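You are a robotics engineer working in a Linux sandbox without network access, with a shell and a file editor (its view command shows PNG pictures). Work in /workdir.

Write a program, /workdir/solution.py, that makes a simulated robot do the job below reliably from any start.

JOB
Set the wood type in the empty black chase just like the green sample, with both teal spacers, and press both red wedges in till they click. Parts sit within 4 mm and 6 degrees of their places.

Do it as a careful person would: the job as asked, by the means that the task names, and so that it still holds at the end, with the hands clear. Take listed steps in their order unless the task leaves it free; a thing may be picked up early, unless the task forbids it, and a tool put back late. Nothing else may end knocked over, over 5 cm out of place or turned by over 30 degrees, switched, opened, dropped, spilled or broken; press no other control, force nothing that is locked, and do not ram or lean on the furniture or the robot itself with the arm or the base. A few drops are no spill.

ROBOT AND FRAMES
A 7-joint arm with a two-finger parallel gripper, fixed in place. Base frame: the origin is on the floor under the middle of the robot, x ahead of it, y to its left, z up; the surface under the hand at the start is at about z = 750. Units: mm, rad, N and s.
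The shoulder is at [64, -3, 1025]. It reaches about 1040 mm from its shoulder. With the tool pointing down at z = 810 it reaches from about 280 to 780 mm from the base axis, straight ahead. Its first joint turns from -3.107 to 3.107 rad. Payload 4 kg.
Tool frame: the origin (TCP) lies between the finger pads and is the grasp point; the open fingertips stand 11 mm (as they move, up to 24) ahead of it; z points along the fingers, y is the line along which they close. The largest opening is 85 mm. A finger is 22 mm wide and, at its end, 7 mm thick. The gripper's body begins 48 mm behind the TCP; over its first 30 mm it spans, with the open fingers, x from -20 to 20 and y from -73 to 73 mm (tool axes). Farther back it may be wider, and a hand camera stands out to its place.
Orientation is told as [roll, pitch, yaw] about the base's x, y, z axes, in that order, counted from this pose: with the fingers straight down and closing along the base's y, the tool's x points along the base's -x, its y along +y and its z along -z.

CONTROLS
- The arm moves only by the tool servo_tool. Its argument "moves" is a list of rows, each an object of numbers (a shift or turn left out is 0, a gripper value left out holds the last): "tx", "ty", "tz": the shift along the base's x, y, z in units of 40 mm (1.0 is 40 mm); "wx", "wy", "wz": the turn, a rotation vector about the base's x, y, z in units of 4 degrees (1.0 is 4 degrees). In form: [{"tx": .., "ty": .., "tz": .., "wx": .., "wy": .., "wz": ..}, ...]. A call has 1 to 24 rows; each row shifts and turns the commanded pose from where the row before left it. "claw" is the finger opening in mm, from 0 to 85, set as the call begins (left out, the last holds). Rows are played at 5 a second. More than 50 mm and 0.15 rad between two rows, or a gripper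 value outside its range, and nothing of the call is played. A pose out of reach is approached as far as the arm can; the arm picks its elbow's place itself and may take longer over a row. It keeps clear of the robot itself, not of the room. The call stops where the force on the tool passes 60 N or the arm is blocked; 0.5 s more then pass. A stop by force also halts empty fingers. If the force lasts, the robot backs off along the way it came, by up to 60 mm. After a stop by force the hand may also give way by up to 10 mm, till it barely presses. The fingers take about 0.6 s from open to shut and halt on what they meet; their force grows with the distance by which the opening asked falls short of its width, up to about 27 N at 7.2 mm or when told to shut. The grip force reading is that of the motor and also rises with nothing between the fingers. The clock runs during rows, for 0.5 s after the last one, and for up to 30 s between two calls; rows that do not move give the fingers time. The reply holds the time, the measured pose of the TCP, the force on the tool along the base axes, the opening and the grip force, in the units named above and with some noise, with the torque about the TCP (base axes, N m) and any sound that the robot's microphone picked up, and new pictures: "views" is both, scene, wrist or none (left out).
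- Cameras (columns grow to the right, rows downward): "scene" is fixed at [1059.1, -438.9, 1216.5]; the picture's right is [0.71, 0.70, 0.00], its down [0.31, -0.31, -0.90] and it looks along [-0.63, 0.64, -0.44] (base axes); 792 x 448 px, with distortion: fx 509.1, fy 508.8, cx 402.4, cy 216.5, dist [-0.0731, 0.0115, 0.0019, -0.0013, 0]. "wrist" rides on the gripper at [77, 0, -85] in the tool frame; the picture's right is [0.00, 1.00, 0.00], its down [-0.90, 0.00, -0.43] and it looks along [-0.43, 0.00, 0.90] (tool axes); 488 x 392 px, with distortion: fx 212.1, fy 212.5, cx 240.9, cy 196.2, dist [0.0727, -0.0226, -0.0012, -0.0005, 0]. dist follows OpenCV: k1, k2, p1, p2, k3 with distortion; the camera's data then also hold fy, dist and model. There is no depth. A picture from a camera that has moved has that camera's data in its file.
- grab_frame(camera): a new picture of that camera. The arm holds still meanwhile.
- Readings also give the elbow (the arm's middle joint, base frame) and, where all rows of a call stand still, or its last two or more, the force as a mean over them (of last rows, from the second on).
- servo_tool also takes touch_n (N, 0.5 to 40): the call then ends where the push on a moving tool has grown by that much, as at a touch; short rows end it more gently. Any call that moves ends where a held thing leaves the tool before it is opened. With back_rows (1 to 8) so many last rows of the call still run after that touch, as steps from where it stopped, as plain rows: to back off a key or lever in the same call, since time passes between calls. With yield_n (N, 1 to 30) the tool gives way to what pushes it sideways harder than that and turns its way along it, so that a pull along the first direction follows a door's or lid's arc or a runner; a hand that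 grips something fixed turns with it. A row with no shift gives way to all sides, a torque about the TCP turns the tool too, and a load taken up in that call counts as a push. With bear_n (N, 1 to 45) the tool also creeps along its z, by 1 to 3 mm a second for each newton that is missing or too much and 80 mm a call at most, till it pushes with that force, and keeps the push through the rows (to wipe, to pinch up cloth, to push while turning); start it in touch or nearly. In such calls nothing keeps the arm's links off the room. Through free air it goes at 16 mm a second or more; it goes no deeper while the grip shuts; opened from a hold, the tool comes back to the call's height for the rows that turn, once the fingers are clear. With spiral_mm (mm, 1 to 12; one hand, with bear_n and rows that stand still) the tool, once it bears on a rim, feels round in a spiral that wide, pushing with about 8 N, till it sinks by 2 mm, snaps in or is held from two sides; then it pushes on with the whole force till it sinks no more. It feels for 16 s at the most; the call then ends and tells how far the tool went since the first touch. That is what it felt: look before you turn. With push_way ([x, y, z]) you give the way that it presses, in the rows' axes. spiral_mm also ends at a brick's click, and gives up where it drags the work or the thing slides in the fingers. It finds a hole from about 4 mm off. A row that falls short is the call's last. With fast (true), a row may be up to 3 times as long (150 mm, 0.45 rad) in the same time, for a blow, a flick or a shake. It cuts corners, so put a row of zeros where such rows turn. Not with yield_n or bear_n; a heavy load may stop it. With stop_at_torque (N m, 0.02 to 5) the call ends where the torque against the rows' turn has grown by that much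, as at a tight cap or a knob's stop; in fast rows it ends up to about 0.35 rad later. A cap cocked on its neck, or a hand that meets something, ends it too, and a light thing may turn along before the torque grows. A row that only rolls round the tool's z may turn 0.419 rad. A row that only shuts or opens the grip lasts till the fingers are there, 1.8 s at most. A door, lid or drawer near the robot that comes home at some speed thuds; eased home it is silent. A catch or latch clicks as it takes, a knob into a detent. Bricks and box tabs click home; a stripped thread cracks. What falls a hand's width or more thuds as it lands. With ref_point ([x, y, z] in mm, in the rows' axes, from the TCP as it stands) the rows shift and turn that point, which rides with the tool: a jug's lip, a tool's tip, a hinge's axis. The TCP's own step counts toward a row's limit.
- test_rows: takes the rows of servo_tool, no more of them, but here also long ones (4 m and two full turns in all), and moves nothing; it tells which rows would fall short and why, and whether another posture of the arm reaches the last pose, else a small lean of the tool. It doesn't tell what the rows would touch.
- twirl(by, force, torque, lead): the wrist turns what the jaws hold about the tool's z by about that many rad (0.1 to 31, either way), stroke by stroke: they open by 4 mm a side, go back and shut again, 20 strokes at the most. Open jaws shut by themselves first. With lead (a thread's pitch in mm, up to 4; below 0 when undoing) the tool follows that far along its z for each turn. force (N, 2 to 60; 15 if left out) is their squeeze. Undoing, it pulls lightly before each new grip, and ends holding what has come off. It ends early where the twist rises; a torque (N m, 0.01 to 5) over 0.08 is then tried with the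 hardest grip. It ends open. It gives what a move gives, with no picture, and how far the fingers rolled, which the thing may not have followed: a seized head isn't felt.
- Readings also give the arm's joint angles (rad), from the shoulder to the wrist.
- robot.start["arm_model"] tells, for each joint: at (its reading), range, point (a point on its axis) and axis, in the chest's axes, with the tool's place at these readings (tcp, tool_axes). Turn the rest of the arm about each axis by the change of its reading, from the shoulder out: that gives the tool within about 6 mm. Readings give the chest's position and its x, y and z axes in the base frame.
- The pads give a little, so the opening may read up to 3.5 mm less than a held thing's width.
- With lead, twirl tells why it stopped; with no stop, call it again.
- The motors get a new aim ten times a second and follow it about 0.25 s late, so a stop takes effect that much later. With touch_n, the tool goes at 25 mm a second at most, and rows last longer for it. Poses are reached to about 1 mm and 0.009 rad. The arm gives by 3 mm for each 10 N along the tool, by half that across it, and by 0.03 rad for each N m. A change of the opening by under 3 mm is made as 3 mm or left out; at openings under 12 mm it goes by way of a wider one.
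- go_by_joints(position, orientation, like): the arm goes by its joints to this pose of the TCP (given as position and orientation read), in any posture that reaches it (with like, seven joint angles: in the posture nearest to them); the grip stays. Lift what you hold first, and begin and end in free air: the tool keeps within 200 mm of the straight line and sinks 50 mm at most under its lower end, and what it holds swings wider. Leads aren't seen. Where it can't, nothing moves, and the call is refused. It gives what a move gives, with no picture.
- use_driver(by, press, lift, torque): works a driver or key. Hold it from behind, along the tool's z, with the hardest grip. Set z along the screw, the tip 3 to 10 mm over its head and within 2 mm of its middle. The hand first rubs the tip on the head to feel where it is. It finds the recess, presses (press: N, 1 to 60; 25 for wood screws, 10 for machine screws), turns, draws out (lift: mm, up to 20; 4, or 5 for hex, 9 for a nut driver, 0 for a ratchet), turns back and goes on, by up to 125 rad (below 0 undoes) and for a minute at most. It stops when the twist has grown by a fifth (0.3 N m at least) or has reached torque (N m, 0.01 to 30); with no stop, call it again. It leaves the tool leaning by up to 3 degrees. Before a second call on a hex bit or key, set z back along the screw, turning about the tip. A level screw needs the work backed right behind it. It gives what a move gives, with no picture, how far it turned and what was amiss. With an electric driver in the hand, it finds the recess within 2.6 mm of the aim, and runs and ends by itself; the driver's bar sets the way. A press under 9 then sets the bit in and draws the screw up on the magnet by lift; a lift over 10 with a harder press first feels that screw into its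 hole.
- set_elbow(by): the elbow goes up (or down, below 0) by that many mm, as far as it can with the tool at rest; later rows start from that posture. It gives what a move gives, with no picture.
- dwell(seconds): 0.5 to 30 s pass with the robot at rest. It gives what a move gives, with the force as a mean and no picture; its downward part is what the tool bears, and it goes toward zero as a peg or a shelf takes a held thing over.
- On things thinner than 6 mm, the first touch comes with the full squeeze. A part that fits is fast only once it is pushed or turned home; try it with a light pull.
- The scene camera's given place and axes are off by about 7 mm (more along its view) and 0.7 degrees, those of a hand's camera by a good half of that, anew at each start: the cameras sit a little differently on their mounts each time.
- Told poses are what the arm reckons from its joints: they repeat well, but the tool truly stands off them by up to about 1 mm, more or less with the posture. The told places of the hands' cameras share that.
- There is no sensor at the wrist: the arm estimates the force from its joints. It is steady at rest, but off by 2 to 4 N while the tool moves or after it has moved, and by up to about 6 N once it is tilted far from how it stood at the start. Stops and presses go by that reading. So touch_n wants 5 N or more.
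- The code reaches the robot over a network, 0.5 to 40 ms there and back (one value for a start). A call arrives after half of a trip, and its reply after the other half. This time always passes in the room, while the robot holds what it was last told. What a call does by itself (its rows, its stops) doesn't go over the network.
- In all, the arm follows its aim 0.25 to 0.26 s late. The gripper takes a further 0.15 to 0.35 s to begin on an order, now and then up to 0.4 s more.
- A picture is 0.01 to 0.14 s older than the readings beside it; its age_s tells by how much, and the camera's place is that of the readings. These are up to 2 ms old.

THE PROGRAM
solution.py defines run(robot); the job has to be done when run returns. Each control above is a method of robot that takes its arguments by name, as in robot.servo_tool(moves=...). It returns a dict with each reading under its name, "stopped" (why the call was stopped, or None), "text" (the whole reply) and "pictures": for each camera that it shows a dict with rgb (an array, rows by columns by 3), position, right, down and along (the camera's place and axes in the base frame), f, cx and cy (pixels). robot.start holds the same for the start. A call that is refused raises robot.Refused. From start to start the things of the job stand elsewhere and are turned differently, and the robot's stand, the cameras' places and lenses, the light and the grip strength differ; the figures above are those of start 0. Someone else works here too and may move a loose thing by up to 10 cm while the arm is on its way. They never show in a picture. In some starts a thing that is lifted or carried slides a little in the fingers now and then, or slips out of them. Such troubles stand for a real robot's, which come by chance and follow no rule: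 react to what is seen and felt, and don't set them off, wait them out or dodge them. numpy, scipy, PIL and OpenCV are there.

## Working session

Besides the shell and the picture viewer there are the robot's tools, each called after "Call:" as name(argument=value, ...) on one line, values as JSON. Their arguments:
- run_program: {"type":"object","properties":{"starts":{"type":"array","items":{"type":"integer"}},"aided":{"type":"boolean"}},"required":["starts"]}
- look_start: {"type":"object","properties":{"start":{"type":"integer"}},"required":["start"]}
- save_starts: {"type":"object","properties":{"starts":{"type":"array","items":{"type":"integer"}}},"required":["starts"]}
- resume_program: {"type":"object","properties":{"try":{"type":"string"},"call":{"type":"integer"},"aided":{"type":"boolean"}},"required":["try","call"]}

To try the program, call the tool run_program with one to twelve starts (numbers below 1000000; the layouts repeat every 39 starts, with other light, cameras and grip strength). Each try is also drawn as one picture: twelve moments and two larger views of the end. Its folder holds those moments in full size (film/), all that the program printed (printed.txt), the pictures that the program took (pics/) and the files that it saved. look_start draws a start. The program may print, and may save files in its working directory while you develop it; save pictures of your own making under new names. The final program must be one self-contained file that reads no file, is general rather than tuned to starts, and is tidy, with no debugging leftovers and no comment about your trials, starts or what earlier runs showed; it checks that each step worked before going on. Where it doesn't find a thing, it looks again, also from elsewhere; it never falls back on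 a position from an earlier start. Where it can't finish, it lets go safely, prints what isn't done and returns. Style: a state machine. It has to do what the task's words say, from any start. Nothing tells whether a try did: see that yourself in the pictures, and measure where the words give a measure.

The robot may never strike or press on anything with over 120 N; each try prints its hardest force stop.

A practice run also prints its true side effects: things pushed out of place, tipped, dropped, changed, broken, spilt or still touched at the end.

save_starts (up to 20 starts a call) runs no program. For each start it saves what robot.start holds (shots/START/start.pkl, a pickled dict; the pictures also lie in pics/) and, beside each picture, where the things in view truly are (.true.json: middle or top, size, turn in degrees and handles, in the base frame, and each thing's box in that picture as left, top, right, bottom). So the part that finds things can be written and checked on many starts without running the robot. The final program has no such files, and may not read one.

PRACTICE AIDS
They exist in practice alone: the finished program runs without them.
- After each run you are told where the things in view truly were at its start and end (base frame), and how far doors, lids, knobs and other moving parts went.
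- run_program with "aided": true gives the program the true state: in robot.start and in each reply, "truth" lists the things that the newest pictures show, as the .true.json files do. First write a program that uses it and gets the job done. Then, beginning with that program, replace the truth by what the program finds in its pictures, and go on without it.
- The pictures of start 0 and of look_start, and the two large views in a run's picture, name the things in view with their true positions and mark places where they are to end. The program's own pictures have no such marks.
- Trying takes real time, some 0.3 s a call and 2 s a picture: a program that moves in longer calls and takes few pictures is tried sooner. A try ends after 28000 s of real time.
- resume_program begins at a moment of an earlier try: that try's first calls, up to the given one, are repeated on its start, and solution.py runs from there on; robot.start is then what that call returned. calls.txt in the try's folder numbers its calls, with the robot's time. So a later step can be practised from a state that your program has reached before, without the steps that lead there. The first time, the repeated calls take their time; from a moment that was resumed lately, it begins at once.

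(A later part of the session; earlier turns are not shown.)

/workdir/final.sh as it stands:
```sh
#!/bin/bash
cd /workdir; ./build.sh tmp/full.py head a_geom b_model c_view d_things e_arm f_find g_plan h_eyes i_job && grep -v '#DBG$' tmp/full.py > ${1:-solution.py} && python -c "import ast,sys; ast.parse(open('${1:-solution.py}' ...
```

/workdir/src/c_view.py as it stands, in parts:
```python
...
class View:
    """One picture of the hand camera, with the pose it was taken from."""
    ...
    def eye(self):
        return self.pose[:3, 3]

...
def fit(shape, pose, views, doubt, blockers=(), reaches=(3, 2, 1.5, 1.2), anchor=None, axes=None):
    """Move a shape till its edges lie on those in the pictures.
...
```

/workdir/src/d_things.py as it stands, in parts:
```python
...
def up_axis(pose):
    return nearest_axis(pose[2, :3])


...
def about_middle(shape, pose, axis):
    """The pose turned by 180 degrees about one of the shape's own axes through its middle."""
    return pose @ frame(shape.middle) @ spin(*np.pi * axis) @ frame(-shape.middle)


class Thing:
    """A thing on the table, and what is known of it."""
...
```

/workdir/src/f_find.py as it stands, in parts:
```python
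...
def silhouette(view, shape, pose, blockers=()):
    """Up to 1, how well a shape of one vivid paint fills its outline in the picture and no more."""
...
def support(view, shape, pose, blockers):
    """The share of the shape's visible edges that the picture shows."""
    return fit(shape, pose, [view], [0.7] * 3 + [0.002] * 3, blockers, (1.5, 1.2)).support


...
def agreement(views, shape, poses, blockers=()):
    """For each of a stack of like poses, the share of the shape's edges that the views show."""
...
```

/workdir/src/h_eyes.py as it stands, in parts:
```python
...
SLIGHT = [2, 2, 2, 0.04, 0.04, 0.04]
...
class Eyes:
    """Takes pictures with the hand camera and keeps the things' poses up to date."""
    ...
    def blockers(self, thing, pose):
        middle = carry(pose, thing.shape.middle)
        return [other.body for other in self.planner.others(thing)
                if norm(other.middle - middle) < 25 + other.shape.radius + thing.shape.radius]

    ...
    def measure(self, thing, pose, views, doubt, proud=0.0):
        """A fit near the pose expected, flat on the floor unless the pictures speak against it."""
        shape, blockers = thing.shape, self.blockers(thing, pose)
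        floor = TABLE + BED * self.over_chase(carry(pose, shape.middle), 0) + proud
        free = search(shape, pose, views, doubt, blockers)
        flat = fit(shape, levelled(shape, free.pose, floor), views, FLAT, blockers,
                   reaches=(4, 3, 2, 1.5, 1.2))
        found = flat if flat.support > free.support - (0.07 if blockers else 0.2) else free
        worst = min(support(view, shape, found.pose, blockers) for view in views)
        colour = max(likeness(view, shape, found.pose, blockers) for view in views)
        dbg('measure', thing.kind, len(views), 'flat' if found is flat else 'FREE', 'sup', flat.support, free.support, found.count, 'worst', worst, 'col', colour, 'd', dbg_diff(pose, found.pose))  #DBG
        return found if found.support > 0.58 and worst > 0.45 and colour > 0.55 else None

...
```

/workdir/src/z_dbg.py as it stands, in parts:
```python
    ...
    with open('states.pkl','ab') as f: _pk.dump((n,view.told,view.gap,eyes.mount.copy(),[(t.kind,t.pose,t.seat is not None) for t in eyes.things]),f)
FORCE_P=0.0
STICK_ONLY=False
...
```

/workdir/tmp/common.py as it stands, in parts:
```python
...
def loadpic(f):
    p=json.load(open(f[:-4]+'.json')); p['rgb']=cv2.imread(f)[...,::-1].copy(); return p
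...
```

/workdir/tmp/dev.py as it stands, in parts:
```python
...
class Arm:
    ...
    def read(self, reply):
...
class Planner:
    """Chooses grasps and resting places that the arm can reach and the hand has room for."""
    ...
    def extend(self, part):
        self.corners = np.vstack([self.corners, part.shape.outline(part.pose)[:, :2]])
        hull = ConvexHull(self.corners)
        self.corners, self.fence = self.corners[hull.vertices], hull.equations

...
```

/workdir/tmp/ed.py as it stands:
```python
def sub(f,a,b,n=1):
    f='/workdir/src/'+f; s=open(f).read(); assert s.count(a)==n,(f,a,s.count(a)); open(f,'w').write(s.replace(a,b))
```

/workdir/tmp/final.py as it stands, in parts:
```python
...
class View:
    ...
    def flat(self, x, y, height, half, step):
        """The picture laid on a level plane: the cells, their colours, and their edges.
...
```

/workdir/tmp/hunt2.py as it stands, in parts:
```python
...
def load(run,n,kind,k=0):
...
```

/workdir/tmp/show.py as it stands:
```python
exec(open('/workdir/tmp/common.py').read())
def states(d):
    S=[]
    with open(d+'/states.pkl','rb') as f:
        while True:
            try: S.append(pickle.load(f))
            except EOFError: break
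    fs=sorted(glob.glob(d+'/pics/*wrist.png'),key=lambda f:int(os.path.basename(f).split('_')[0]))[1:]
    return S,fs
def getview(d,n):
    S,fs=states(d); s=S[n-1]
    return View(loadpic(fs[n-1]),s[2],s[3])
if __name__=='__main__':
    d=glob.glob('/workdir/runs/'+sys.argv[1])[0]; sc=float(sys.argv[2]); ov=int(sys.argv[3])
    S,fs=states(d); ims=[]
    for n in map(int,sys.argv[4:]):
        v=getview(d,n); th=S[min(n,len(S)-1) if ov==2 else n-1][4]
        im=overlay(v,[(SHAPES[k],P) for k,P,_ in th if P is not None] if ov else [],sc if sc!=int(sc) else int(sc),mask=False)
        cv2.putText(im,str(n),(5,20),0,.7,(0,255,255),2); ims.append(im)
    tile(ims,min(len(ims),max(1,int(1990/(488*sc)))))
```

```bash
cd /workdir && cat tmp/common.py | head -60; grep -n -B12 -A6 "ends wedge \[(0.811, 397)\|ends wedge \[(0.897, 477)\|ends wedge \[(0.814, 397)\|ends wedge \[(0.887, 672)" runs/02[234]*/debug.txt | cut -c1-200 | grep -v "cpu" | head -90
```

```text
import glob,json,pickle,sys,os,time
for f in ('head','z_dbg','a_geom','b_model','c_view','d_things','e_arm','f_find','g_plan','h_eyes'): exec(open(f'/workdir/src/{f}.py').read())
np.set_printoptions(suppress=True,linewidth=200,precision=3)
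def loadpic(f):
    p=json.load(open(f[:-4]+'.json')); p['rgb']=cv2.imread(f)[...,::-1].copy(); return p
def overlay(view,items,s=2,mask=True):
    im=cv2.resize(view.image[...,::-1].astype(np.uint8),None,fx=s,fy=s,interpolation=cv2.INTER_CUBIC)
    if mask:
        for c in cv2.findContours(view.clear,cv2.RETR_LIST,cv2.CHAIN_APPROX_NONE)[0]: cv2.polylines(im,[c*s],True,(255,0,255),1)
    for shape,pose in items:
        P=shape.edges(pose,view.eye); P=P[view.sees(P,items)]
        for u in view.project(P): cv2.circle(im,tuple(np.rint(((u+.5)*s-.5)*8).astype(int).tolist()),8,(0,255,0),-1,cv2.LINE_AA,3)
    return im
def tile(ims,nc,out='/workdir/tmp/a.png'):
    ims=list(ims); H=max(i.shape[0] for i in ims);W=max(i.shape[1] for i in ims)
    ims=[np.pad(i,((0,H-i.shape[0]),(0,W-i.shape[1]),(0,0))) for i in ims]
    while len(ims)%nc: ims.append(np.zeros_like(ims[0]))
    cv2.imwrite(out,np.vstack([np.hstack(ims[i:i+nc]) for i in range(0,len(ims),nc)]))
sys.path.insert(0,'/workdir/tmp')
import lay
def truth(s):
    out=[]
    for t in lay.things(s%39):
        n=t['name']; c=np.array(t['centre'],float); P=shift(c[0],c[1],t['foot_top_z'][0])@spin(z=np.radians(t['yaw']))
        if n.startswith('letter'): out.append((n.split()[1].upper(),P))
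        elif n.startswith('spacing'): out.append((n.split()[1],P))
        elif n=='red wedge': out.append(('wedge',P@shift(z=5.85)@spin(x=np.pi/2)@shift(z=-11.5)))
        elif n=='black chase': out.append(('chase',P))
    return out
runs/022_start103/debug.txt-347-seat stick 2.44 [-0.1 -2.4 0.2 -0.2 -0.0 0.0]
runs/022_start103/debug.txt-348-== choose stick
runs/022_start103/debug.txt-349-== locate wedge
runs/022_start103/debug.txt-351-measure wedge 1 flat sup 0.93 0.98 110 worst 0.99 col 1.00 d [-0.1 -0.1 -0.6 -0.0 -0.1 -0.0]
runs/022_start103/debug.txt-352-spot wedge 0.74 [596.3 119.0 755.0] 1.12
runs/022_start103/debug.txt-355-measure wedge 3 flat sup 0.81 0.91 397 worst 0.95 col 1.00 d [0.1 0.4 0.2 0.0 0.2 -0.0]
runs/022_start103/debug.txt-356-== plan_step wedge
runs/022_start103/debug.txt-357-measure wedge 3 flat sup 0.81 0.91 397 worst 0.95 col 1.00 d [0.0 -0.0 0.0 0.0 -0.0 -0.0]
runs/022_start103/debug.txt-358-measure wedge 3 flat sup 0.81 0.83 397 worst 0.80 col 1.00 d [-0.4 0.4 -0.1 -0.0 0.1 -0.0]
runs/022_start103/debug.txt:359:ends wedge [(0.811, 397), (0.811, 397)]
runs/022_start103/debug.txt-360-plan -3.03 False 55.74 [0.0 20.5 11.4 -69.3 -69.3 -69.3] [624.5 7.8 755.8 90.0 0.0 0.0]
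runs/022_start103/debug.txt-361-== approach wedge
runs/022_start103/debug.txt-363-measure wedge 4 flat sup 0.91 0.89 549 worst 0.91 col 1.00 d [-0.1 0.1 0.0 0.0 0.0 0.0]
runs/022_start103/debug.txt-364-== grip wedge
runs/022_start103/debug.txt-365-grip 40.00 [-0.0 0.3 -0.0 0.2 0.1 -0.1] [1.3 -0.1 -0.5]
--
runs/022_start105/debug.txt-388-measure stick 1 FREE sup 0.89 0.99 198 worst 0.99 col 1.00 d [0.7 -1.8 0.0 1.9 0.7 0.1]
runs/022_start105/debug.txt-389-seat stick 3.25 [0.7 -1.8 0.0 1.9 0.7 0.1]
runs/022_start105/debug.txt-390-== choose stick
runs/022_start105/debug.txt-391-== locate wedge
runs/022_start105/debug.txt-393-measure wedge 1 flat sup 0.99 1.00 110 worst 0.99 col 1.00 d [-0.3 -0.0 0.3 0.0 0.2 0.0]
runs/022_start105/debug.txt-396-measure wedge 3 flat sup 0.82 0.89 396 worst 0.78 col 1.00 d [0.1 -0.1 -0.1 0.0 0.1 0.0]
runs/022_start105/debug.txt-397-== plan_step wedge
runs/022_start105/debug.txt-398-measure wedge 3 FREE sup 0.82 0.90 477 worst 0.87 col 1.00 d [-0.0 0.5 -0.3 4.5 -0.1 -0.9]
runs/022_start105/debug.txt-399-measure wedge 3 flat sup 0.92 0.93 396 worst 0.96 col 1.00 d [0.4 -0.1 -0.2 0.0 0.1 0.0]
runs/022_start105/debug.txt:400:ends wedge [(0.897, 477), (0.919, 396)]
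runs/022_start105/debug.txt-401-plan -1.83 False 55.74 [0.0 -21.4 9.4 73.1 73.1 -66.8] [463.4 260.5 755.8 -90.0 0.0 0.0]
runs/022_start105/debug.txt-402-== approach wedge
runs/022_start105/debug.txt-404-measure wedge 4 flat sup 0.92 0.92 555 worst 0.97 col 1.00 d [-0.1 -0.1 -0.1 0.0 -0.0 0.0]
runs/022_start105/debug.txt-405-== grip wedge
runs/022_start105/debug.txt-406-grip 40.00 [0.4 -0.7 -1.0 -0.2 -0.2 -0.1] [0.5 0.1 -0.1]
--
runs/023_start119/debug.txt-466- hunt 0.82 worth 0.54 sup 0.88 looks 0.92 [646.3 47.1 755.7] [0.0 1.0 0.0] 0.55 18.01
runs/023_start119/debug.txt-467- hunt 0.81 worth 0.54 sup 0.88 looks 0.92 [646.3 47.1 755.7] [0.0 1.0 0.0] 0.58 18.01
runs/023_start119/debug.txt-468- hunt 0.77 worth 0.56 sup 0.89 looks 0.96 [646.5 46.4 755.7] [-0.0 1.0 -0.0] 10.14 -162.10
runs/023_start119/debug.txt-469- hunt 0.67 worth 0.54 sup 0.88 looks 0.92 [646.3 47.2 755.7] [0.0 1.0 0.0] 0.34 18.04
runs/023_start119/debug.txt-470- hunt 0.66 worth 0.54 sup 0.88 looks 0.92 [646.3 47.2 755.7] [0.0 1.0 0.0] 0.47 18.01
runs/023_start119/debug.txt-471- hunt 0.64 worth 0.28 sup 0.58 looks 0.83 [647.1 46.7 757.3] [-0.0 1.0 0.0] 25.78 14.56
runs/023_start119/debug.txt-472- hunt 0.63 worth 0.54 sup 0.88 looks 0.92 [646.3 47.1 755.7] [0.0 1.0 0.0] 0.61 18.05
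runs/023_start119/debug.txt-473- hunt 0.62 worth 0.32 sup 0.60 looks 0.92 [647.3 47.0 757.5] [0.0 1.0 -0.0] 16.49 -165.03
runs/023_start119/debug.txt-474-measure wedge 4 FREE sup 0.65 0.89 671 worst 0.86 col 1.00 d [-0.0 -0.1 0.1 -0.5 0.1 0.0]
runs/023_start119/debug.txt-475-== plan_step wedge
runs/023_start119/debug.txt-476-measure wedge 4 FREE sup 0.66 0.89 672 worst 0.86 col 1.00 d [0.0 0.0 -0.0 -0.0 -0.0 0.0]
runs/023_start119/debug.txt-477-measure wedge 4 flat sup 0.88 0.88 699 worst 0.82 col 1.00 d [-0.0 -2.1 -0.6 -9.6 -0.1 -0.1]
runs/023_start119/debug.txt:478:ends wedge [(0.887, 672), (0.878, 699)]
runs/023_start119/debug.txt-479-plan -2.26 False 55.74 [0.0 20.5 11.4 -69.3 -69.3 -69.3] [368.8 424.6 755.8 89.4 11.8 11.8]
runs/023_start119/debug.txt-480-== approach wedge
runs/023_start119/debug.txt-482-measure wedge 5 FREE sup 0.67 0.91 818 worst 0.85 col 1.00 d [-0.1 -0.0 -0.0 0.2 0.2 -0.1]
runs/023_start119/debug.txt-483-== grip wedge
runs/023_start119/debug.txt-484-grip 39.90 [0.3 -0.5 -0.8 0.0 0.2 -0.1] [1.6 0.3 0.8]
--
runs/024_start124/debug.txt-561-seat wedge 1.67 [-0.2 0.1 1.6 -0.2 -0.1 -0.1]
runs/024_start124/debug.txt-562-== choose wedge
runs/024_start124/debug.txt-563-== locate wedge
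runs/024_start124/debug.txt-565-measure wedge 1 FREE sup 0.91 0.98 160 worst 0.97 col 1.00 d [-0.7 -1.7 0.0 -3.2 -0.1 -2.3]
runs/024_start124/debug.txt-567-look back 25
runs/024_start124/debug.txt-569-measure wedge 3 flat sup 0.82 0.83 397 worst 0.83 col 1.00 d [0.1 1.7 -0.0 3.2 0.2 2.3]
runs/024_start124/debug.txt-570-== plan_step wedge
runs/024_start124/debug.txt-571-measure wedge 3 flat sup 0.81 0.83 397 worst 0.83 col 1.00 d [-0.0 -0.0 -0.0 0.0 -0.0 -0.0]
runs/024_start124/debug.txt-572-measure wedge 3 flat sup 0.80 0.81 396 worst 0.82 col 1.00 d [-0.1 -0.1 -0.2 0.0 0.2 -0.0]
runs/024_start124/debug.txt:573:ends wedge [(0.814, 397), (0.801, 396)]
runs/024_start124/debug.txt-574-plan -2.66 False 38.80 [-2.2 23.0 11.4 5.6 -124.6 -124.6] [656.7 95.6 755.8 90.0 0.0 0.0]
runs/024_start124/debug.txt-575-== approach wedge
runs/024_start124/debug.txt-577-measure wedge 4 flat sup 0.82 0.84 541 worst 0.83 col 1.00 d [0.2 -0.0 0.1 -0.0 -0.4 -0.0]
runs/024_start124/debug.txt-578-== grip wedge
runs/024_start124/debug.txt-579-grip 23.20 [-0.3 -0.5 -0.8 -0.2 0.1 -0.1] [0.6 -2.2 -0.7]
```

```bash
cd /workdir && cat > tmp/ends.py <<'EOF'
exec(open('/workdir/tmp/show.py').read().split("if __name__")[0])
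import re
def dbg(*a): pass
rows=[]
for g in sys.argv[1:]:
  for d in sorted(glob.glob('/workdir/runs/'+g)):
    L=open(d+'/debug.txt').read().split('\n'); S,fs=states(d); n=0
    for i,l in enumerate(L):
        if l.startswith('snap'): n=int(l.split()[1])
        if l.startswith('ends wedge') and n<len(S):
            N=int(L[i-1].split()[2])
            views=[View(loadpic(fs[k-1]),S[k-1][2],S[k-1][3]) for k in range(n-N+1,n+1)]
            things=[]
            for kk,P,seat in S[n][4]:
                t=Thing(kk); t.pose=P; t.seat=np.eye(4) if seat else None; things.append(t)
            pl=Planner(None,things); eyes=Eyes(None,pl,things[0]); pl.extend(things[0])
            part=[t for t in things if t.kind=='wedge' and t.seat is None][0]
            turned=about_middle(part.shape,part.pose,np.eye(3)[0]); out=[]
            for pose in (part.pose,turned):
                bl=eyes.blockers(part,pose)
                f=eyes.measure(part,pose,views,SLIGHT)
                P=f.pose if f else pose
                fs_=[fit(part.shape,P,[v],[0.7]*3+[0.002]*3,bl,(2.5,1.5,1.2)) for v in views]
                out.append([f.support if f else 0,np.mean([x.support for x in fs_]),np.mean([silhouette(v,part.shape,x.pose,bl) for v,x in zip(views,fs_)]),
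                   np.mean([agreement([v],part.shape,x.pose[None],bl)[0] for v,x in zip(views,fs_)])])
            out=np.array(out); rows.append((d[-12:],n,N,up_axis(part.pose),out))
pickle.dump(rows,open('/workdir/tmp/ends_%s.pkl'%sys.argv[1][:3],'wb'))
EOF
(OMP_NUM_THREADS=1 python tmp/ends.py '022*' '024*12[3-8]' & OMP_NUM_THREADS=1 python tmp/ends.py '023*' '024*129' '024*13*'; wait) && python - <<'EOF'
import pickle,numpy as np
np.set_printoptions(suppress=True,linewidth=200,precision=3)
R=pickle.load(open('/workdir/tmp/ends_022.pkl','rb'))+pickle.load(open('/workdir/tmp/ends_023.pkl','rb'))
D=np.array([r[4][0]-r[4][1] for r in R]); print(len(R)); print(np.percentile(D,[0,2,5,25,50],axis=0))
for r,d in zip(R,D):
    if d[0]<0.07 or d[1]<0.05 or d[2]<0.01: print(r[:4],r[4][0],d)
EOF
```

```text
183
[[-0.008 -0.108 -0.071 -0.054]
 [ 0.018  0.028 -0.022 -0.003]
 [ 0.058  0.057 -0.004  0.004]
 [ 0.106  0.102  0.005  0.013]
 [ 0.138  0.128  0.011  0.02 ]]
('022_start102', 61, 3, array([ 0.,  1., -0.])) [0.96  0.962 0.98  0.574] [0.121 0.121 0.002 0.017]
('022_start102', 78, 3, array([0., 1., 0.])) [0.95  0.969 0.976 0.594] [0.113 0.085 0.005 0.013]
('022_start102', 83, 3, array([0., 0., 1.])) [0.972 0.976 0.838 0.572] [ 0.342  0.335 -0.071  0.068]
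('022_start103', 58, 3, array([-0.,  1., -0.])) [0.773 0.989 0.964 0.577] [-0.008  0.122 -0.002  0.012]
('022_start103', 63, 3, array([0., 1., 0.])) [0.874 0.958 0.951 0.609] [0.088 0.115 0.005 0.014]
('022_start104', 72, 3, array([-0.,  1.,  0.])) [0.889 0.919 0.912 0.547] [0.103 0.082 0.002 0.018]
('022_start104', 89, 3, array([-0.,  1.,  0.])) [0.907 0.912 0.92  0.53 ] [0.121 0.121 0.004 0.008]
('022_start105', 65, 3, array([-0., -1.,  0.])) [0.929 0.987 0.972 0.595] [0.098 0.109 0.002 0.015]
('022_start105', 70, 3, array([-0., -1.,  0.])) [0.932 0.931 0.935 0.581] [ 0.118  0.094 -0.     0.009]
('022_start105', 82, 3, array([-0.,  1., -0.])) [0.947 0.928 0.985 0.569] [0.138 0.114 0.006 0.023]
('022_start105', 87, 3, array([ 0.,  1., -0.])) [0.932 0.944 0.936 0.544] [0.146 0.109 0.006 0.018]
('022_start106', 93, 3, array([-0.,  1.,  0.])) [0.935 0.929 0.965 0.566] [ 0.136  0.119 -0.001  0.037]
('022_start108', 58, 3, array([ 0., -1.,  0.])) [0.909 0.93  0.976 0.569] [0.121 0.107 0.007 0.006]
('022_start108', 70, 3, array([0., 1., 0.])) [0.967 0.969 0.963 0.567] [ 0.067  0.065  0.    -0.054]
('022_start109', 79, 3, array([0., 1., 0.])) [0.975 0.99  0.969 0.6  ] [0.169 0.143 0.004 0.015]
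('022_start109', 84, 3, array([-0.,  1.,  0.])) [0.866 0.941 0.909 0.578] [0.07  0.112 0.004 0.015]
('022_start111', 58, 3, array([-0.,  1.,  0.])) [0.965 0.973 0.969 0.571] [0.119 0.123 0.006 0.014]
('022_start111', 63, 3, array([0., 1., 0.])) [0.843 0.936 0.957 0.556] [0.114 0.128 0.004 0.02 ]
('022_start111', 75, 3, array([0., 1., 0.])) [0.783 0.891 0.965 0.548] [0.107 0.098 0.009 0.019]
('022_start111', 80, 3, array([0., 1., 0.])) [0.898 0.91  0.925 0.56 ] [0.136 0.109 0.002 0.015]
('022_start112', 125, 3, array([-0.,  1.,  0.])) [0.961 0.968 0.95  0.595] [ 0.07   0.069 -0.009  0.015]
('022_start112', 130, 3, array([-0.,  1., -0.])) [0.892 0.912 0.916 0.544] [0.121 0.082 0.009 0.001]
('022_start113', 65, 3, array([0., 1., 0.])) [0.972 0.987 0.975 0.556] [0.131 0.109 0.005 0.019]
('022_start113', 72, 4, array([0., 1., 0.])) [0.932 0.978 0.93  0.62 ] [ 0.211  0.139 -0.004  0.031]
('022_start113', 84, 3, array([-0.,  1.,  0.])) [0.922 0.985 0.98  0.574] [0.126 0.115 0.006 0.009]
('024_start123', 71, 3, array([0., 1., 0.])) [0.99  0.987 0.919 0.629] [ 0.144  0.132 -0.007  0.022]
('024_start124', 74, 3, array([ 0.,  1., -0.])) [0.897 0.972 0.973 0.537] [0.164 0.147 0.006 0.023]
('024_start124', 79, 3, array([0., 1., 0.])) [0.894 0.967 0.968 0.555] [0.108 0.116 0.005 0.014]
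('024_start124', 91, 3, array([-0.,  1.,  0.])) [0.821 0.892 0.973 0.47 ] [0.023 0.023 0.014 0.005]
('024_start124', 96, 3, array([ 0.,  1., -0.])) [0.872 0.96  0.973 0.555] [0.132 0.131 0.006 0.015]
('024_start125', 87, 3, array([-0.,  1.,  0.])) [0.854 0.904 0.957 0.563] [0.096 0.09  0.001 0.019]
('024_start126', 61, 3, array([-0.,  1.,  0.])) [0.889 0.883 0.956 0.58 ] [0.096 0.077 0.004 0.007]
('024_start126', 66, 3, array([0., 1., 0.])) [0.896 0.883 0.965 0.558] [0.106 0.101 0.009 0.009]
('024_start126', 71, 3, array([ 0., -0.,  1.])) [0.97  0.988 0.84  0.566] [0.327 0.321 0.01  0.076]
('024_start126', 78, 3, array([-0.,  1., -0.])) [0.99  0.995 0.975 0.55 ] [0.123 0.106 0.008 0.011]
('024_start126', 83, 3, array([0., 1., 0.])) [0.917 0.945 0.957 0.582] [ 0.162  0.131 -0.003  0.008]
('024_start127', 69, 3, array([0., 1., 0.])) [0.912 0.958 0.944 0.607] [0.121 0.108 0.004 0.018]
('024_start127', 74, 3, array([0., 0., 1.])) [0.936 0.964 0.819 0.547] [ 0.31   0.299 -0.066  0.062]
('024_start127', 81, 3, array([-0.,  1.,  0.])) [0.937 0.952 0.969 0.569] [0.108 0.097 0.008 0.015]
('024_start127', 86, 3, array([0., 1., 0.])) [0.942 0.928 0.961 0.519] [0.103 0.1   0.005 0.019]
('024_start128', 79, 3, array([-0.,  1.,  0.])) [0.63  0.857 0.958 0.513] [0.63  0.081 0.002 0.012]
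('024_start128', 84, 3, array([ 0., -0.,  1.])) [0.    0.784 0.841 0.477] [0.    0.308 0.282 0.141]
('024_start128', 91, 3, array([-0.,  1.,  0.])) [0.855 0.897 0.955 0.522] [0.147 0.107 0.004 0.025]
('024_start128', 96, 3, array([-0.,  1.,  0.])) [0.858 0.899 0.944 0.541] [0.095 0.094 0.006 0.018]
('023_start107', 81, 3, array([-0.,  1., -0.])) [0.937 0.967 0.925 0.591] [0.096 0.07  0.009 0.01 ]
('023_start107', 93, 3, array([ 0.,  1., -0.])) [0.727 0.901 0.928 0.569] [0.08  0.067 0.007 0.021]
('023_start110', 79, 3, array([0., 1., 0.])) [0.944 0.985 0.981 0.587] [0.123 0.151 0.005 0.009]
('023_start110', 96, 3, array([0., 1., 0.])) [0.899 0.992 0.922 0.582] [0.109 0.107 0.003 0.018]
('023_start110', 101, 3, array([ 0.,  1., -0.])) [0.985 0.981 0.967 0.571] [0.113 0.112 0.006 0.016]
('023_start112', 62, 3, array([-0.,  1.,  0.])) [0.947 0.947 0.945 0.601] [ 0.063  0.065 -0.008  0.015]
('023_start112', 72, 3, array([-0., -0.,  1.])) [0.901 0.949 0.87  0.53 ] [ 0.273  0.327 -0.002  0.058]
('023_start112', 79, 3, array([ 0., -1.,  0.])) [0.98  0.972 0.973 0.589] [0.141 0.12  0.001 0.012]
('023_start112', 84, 3, array([ 0., -1.,  0.])) [0.911 0.914 0.917 0.568] [0.078 0.065 0.001 0.018]
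('023_start114', 59, 3, array([0., 1., 0.])) [0.894 0.986 0.944 0.564] [ 0.123  0.134 -0.013  0.013]
('023_start114', 64, 3, array([0., 1., 0.])) [0.894 0.903 0.925 0.535] [0.104 0.107 0.007 0.016]
('023_start114', 76, 3, array([ 0., -1.,  0.])) [0.897 0.985 0.976 0.554] [0.151 0.13  0.004 0.019]
('023_start115', 91, 3, array([ 0.,  1., -0.])) [0.678 0.866 0.969 0.544] [0.678 0.132 0.002 0.017]
('023_start115', 108, 4, array([-0., -1., -0.])) [0.756 0.863 0.912 0.628] [ 0.102  0.116 -0.05   0.02 ]
('023_start115', 113, 3, array([-0., -1.,  0.])) [0.738 0.898 0.96  0.568] [0.093 0.152 0.009 0.027]
('023_start115', 119, 4, array([0., 1., 0.])) [0.598 0.722 0.919 0.617] [ 0.005 -0.108  0.11   0.024]
('023_start116', 64, 3, array([-0.,  1., -0.])) [0.965 0.976 0.947 0.529] [ 0.108  0.104 -0.001  0.018]
('023_start116', 76, 3, array([-0.,  1.,  0.])) [0.879 0.927 0.954 0.581] [0.113 0.097 0.008 0.01 ]
('023_start117', 65, 3, array([0., 1., 0.])) [0.947 0.991 0.974 0.586] [0.106 0.107 0.007 0.008]
('023_start117', 82, 3, array([0., 1., 0.])) [0.967 0.991 0.974 0.56 ] [ 0.134  0.143 -0.003  0.01 ]
('023_start118', 79, 3, array([-0.,  1.,  0.])) [0.692 0.951 0.961 0.58 ] [0.071 0.119 0.001 0.011]
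('023_start118', 84, 3, array([0., 1., 0.])) [0.699 0.947 0.924 0.566] [0.061 0.075 0.005 0.016]
('023_start118', 96, 3, array([ 0.,  1., -0.])) [0.826 0.98  0.939 0.612] [0.204 0.142 0.001 0.005]
('023_start118', 105, 4, array([-0.,  1., -0.])) [0.877 0.941 0.889 0.612] [ 0.144  0.169 -0.037  0.019]
('023_start119', 68, 3, array([-0.,  1.,  0.])) [0.907 0.883 0.958 0.539] [0.068 0.057 0.008 0.009]
('023_start119', 73, 3, array([-0.,  1.,  0.])) [0.907 0.907 0.956 0.607] [0.141 0.135 0.006 0.023]
('023_start119', 80, 4, array([-0.,  1., -0.])) [0.888 0.92  0.935 0.651] [ 0.009  0.    -0.001 -0.032]
('023_start119', 86, 3, array([-0., -1.,  0.])) [0.932 0.934 0.94  0.563] [0.168 0.139 0.005 0.008]
('023_start119', 98, 3, array([0., 1., 0.])) [0.932 0.983 0.957 0.573] [ 0.132  0.13  -0.009  0.019]
('023_start120', 59, 3, array([-0.,  1.,  0.])) [0.817 0.865 0.983 0.559] [0.042 0.012 0.011 0.022]
('023_start120', 64, 3, array([0., 1., 0.])) [0.899 0.908 0.956 0.557] [0.098 0.071 0.009 0.02 ]
('023_start121', 77, 3, array([0., 1., 0.])) [0.849 0.883 0.975 0.552] [0.104 0.109 0.01  0.01 ]
('023_start121', 89, 3, array([0., 1., 0.])) [0.931 0.947 0.967 0.599] [0.063 0.065 0.011 0.006]
('023_start121', 94, 3, array([0., 1., 0.])) [0.889 0.954 0.962 0.592] [0.131 0.102 0.008 0.021]
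('023_start122', 59, 3, array([-0.,  1.,  0.])) [0.919 0.954 0.972 0.599] [0.141 0.118 0.007 0.01 ]
('023_start122', 71, 3, array([-0.,  1.,  0.])) [0.912 0.975 0.961 0.541] [0.084 0.128 0.01  0.013]
('024_start129', 77, 3, array([ 0., -1.,  0.])) [0.874 0.864 0.945 0.562] [0.126 0.078 0.005 0.014]
('024_start130', 94, 3, array([0., 1., 0.])) [0.947 0.958 0.959 0.566] [ 0.123  0.107 -0.001  0.016]
('024_start130', 106, 3, array([-0.,  1., -0.])) [0.904 0.931 0.967 0.496] [0.138 0.129 0.009 0.014]
('024_start131', 59, 3, array([0., 1., 0.])) [0.834 0.944 0.951 0.584] [0.048 0.06  0.01  0.002]
('024_start131', 71, 3, array([0., 1., 0.])) [0.882 0.975 0.951 0.587] [ 0.065  0.063  0.002 -0.006]
('024_start132', 95, 3, array([0., 1., 0.])) [0.924 0.908 0.978 0.611] [0.124 0.102 0.009 0.033]
('024_start133', 63, 3, array([-0.,  1.,  0.])) [0.914 0.924 0.965 0.584] [0.058 0.051 0.016 0.003]
('024_start133', 68, 3, array([-0.,  1., -0.])) [0.972 0.965 0.918 0.577] [0.128 0.112 0.006 0.022]
('024_start133', 80, 3, array([-0.,  1.,  0.])) [0.92  0.923 0.971 0.625] [0.04  0.047 0.002 0.003]
('024_start134', 59, 3, array([0., 1., 0.])) [0.965 0.949 0.966 0.539] [ 0.076  0.046  0.004 -0.003]
('024_start134', 76, 3, array([0., 1., 0.])) [0.871 0.847 0.983 0.602] [0.057 0.031 0.02  0.012]
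('024_start134', 81, 3, array([0., 1., 0.])) [0.902 0.872 0.924 0.568] [0.068 0.063 0.013 0.014]
```

```bash
cd /workdir && awk '/^snap 119/{f=1} f' runs/023_start115/debug.txt | grep -v "^snap\|^ hunt\|^leg" | head -40 | cut -c1-170; python - <<'EOF'
exec(open('/workdir/tmp/ed.py').read())
sub('f_find.py','blockers, (1.5, 1.2)).support','blockers, (2.5, 1.5, 1.2)).support')
sub('h_eyes.py','''        worst = min(support(view, shape, found.pose, blockers) for view in views)
''','''        shares = [support(view, shape, found.pose, blockers) for view in views]
        found = found._replace(support=(found.support + np.mean(shares)) / 2)
''')
sub('h_eyes.py',"'flat' if found is flat else 'FREE'","'flat' if found.pose is flat.pose else 'FREE'")
sub('h_eyes.py',"'worst', worst,","'worst', min(shares),")
sub('h_eyes.py','''found.support > 0.58 and worst > 0.45 and''','''found.support > 0.58 and min(shares) > 0.45 and''')
sub('z_dbg.py','FORCE_P=0.0','FORCE_P=0.35')
EOF
./mk.sh; ./final.sh tmp/final.py; awk 'length>100' tmp/final.py
```

```text
chase 0.89 219 [-0.7 -0.7 -1.9 0.0 -0.4 0.4]
measure wedge 4 flat sup 0.56 0.60 66 worst 0.00 col 0.00 d [0.7 3.0 1.9 0.0 0.3 0.5]
seat wedge inf False
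measure wedge 4 flat sup 0.60 0.70 707 worst 0.55 col 1.00 d [-0.5 1.8 0.6 1.8 0.1 -0.1]
== plan_step wedge
measure wedge 4 flat sup 0.60 0.70 707 worst 0.56 col 1.00 d [-0.0 0.0 0.0 -0.0 0.0 -0.0]
measure wedge 4 flat sup 0.60 0.63 703 worst 0.66 col 1.00 d [-0.4 -0.5 0.7 0.0 -0.1 0.0]
ends wedge [(0.601, 707), (0.596, 703)]
plan -3.01 False 55.74 [0.0 20.8 25.1 -39.0 39.0 83.8] [393.9 480.1 750.0 0.0 0.0 45.0]
== approach wedge
measure wedge 5 flat sup 0.54 0.63 866 worst 0.34 col 1.00 d [0.1 -0.1 -0.0 0.0 0.1 0.0]
== seek wedge
chase 0.72 675 [0.7 0.2 1.1 0.3 0.5 -0.2]
measure wedge 4 flat sup 0.59 0.62 105 worst 0.00 col 0.00 d [-2.1 3.3 1.3 -0.3 -0.2 0.3]
seat wedge inf False
measure wedge 4 flat sup 0.60 0.71 657 worst 0.81 col 1.00 d [-0.5 -1.3 -0.5 0.3 0.7 -0.7]
== plan_step wedge
measure wedge 4 flat sup 0.60 0.71 657 worst 0.81 col 1.00 d [0.0 0.0 0.0 0.0 0.0 0.0]
measure wedge 4 flat sup 0.56 0.63 661 worst 0.52 col 1.00 d [-0.2 0.3 -0.7 0.0 0.8 -0.0]
ends wedge [(0.601, 657), None]
plan -3.33 False 55.74 [0.0 20.5 11.4 -69.3 69.3 69.3] [391.0 491.1 755.8 89.4 11.8 11.8]
== approach wedge
measure wedge 5 flat sup 0.60 0.68 816 worst 0.79 col 1.00 d [0.2 0.0 0.3 0.0 0.3 0.0]
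== grip wedge
grip 40.00 [-0.0 -1.3 -1.5 -0.0 0.1 -0.2] [0.2 0.2 2.3]
== carry wedge
carry at 20.21 0.01
== inspect wedge
in_hand wedge 0.91 0.91 159 [-1.8 -1.6 3.1 -0.2 -2.2 0.3]
== set_down wedge
set_down [0.3 -0.6 -0.3 0.2 -0.5 -0.3] None [0.7 -0.2 0.5]
== choose wedge
== review wedge
chase 0.97 260 [0.1 0.6 0.8 -0.3 -0.1 -0.1]
chase 0.96 273 [-0.0 0.0 0.0 -0.0 -0.0 -0.0]
measure S 1 flat sup 0.95 0.96 160 worst 0.95 col 0.99 d [0.0 -0.1 0.0 0.0 -0.1 0.1]
seat S 0.16 [0.0 -0.1 0.0 0.0 -0.1 0.1]
measure N 1 flat sup 0.83 0.80 239 worst 0.82 col 1.00 d [-0.2 -0.1 0.1 0.0 -0.1 0.2]
seat N 0.38 [-0.2 -0.1 0.1 0.0 -0.1 0.2]
measure E 1 flat sup 0.86 0.86 166 worst 0.86 col 1.00 d [-0.1 -0.2 0.1 0.0 -0.1 0.1]
```

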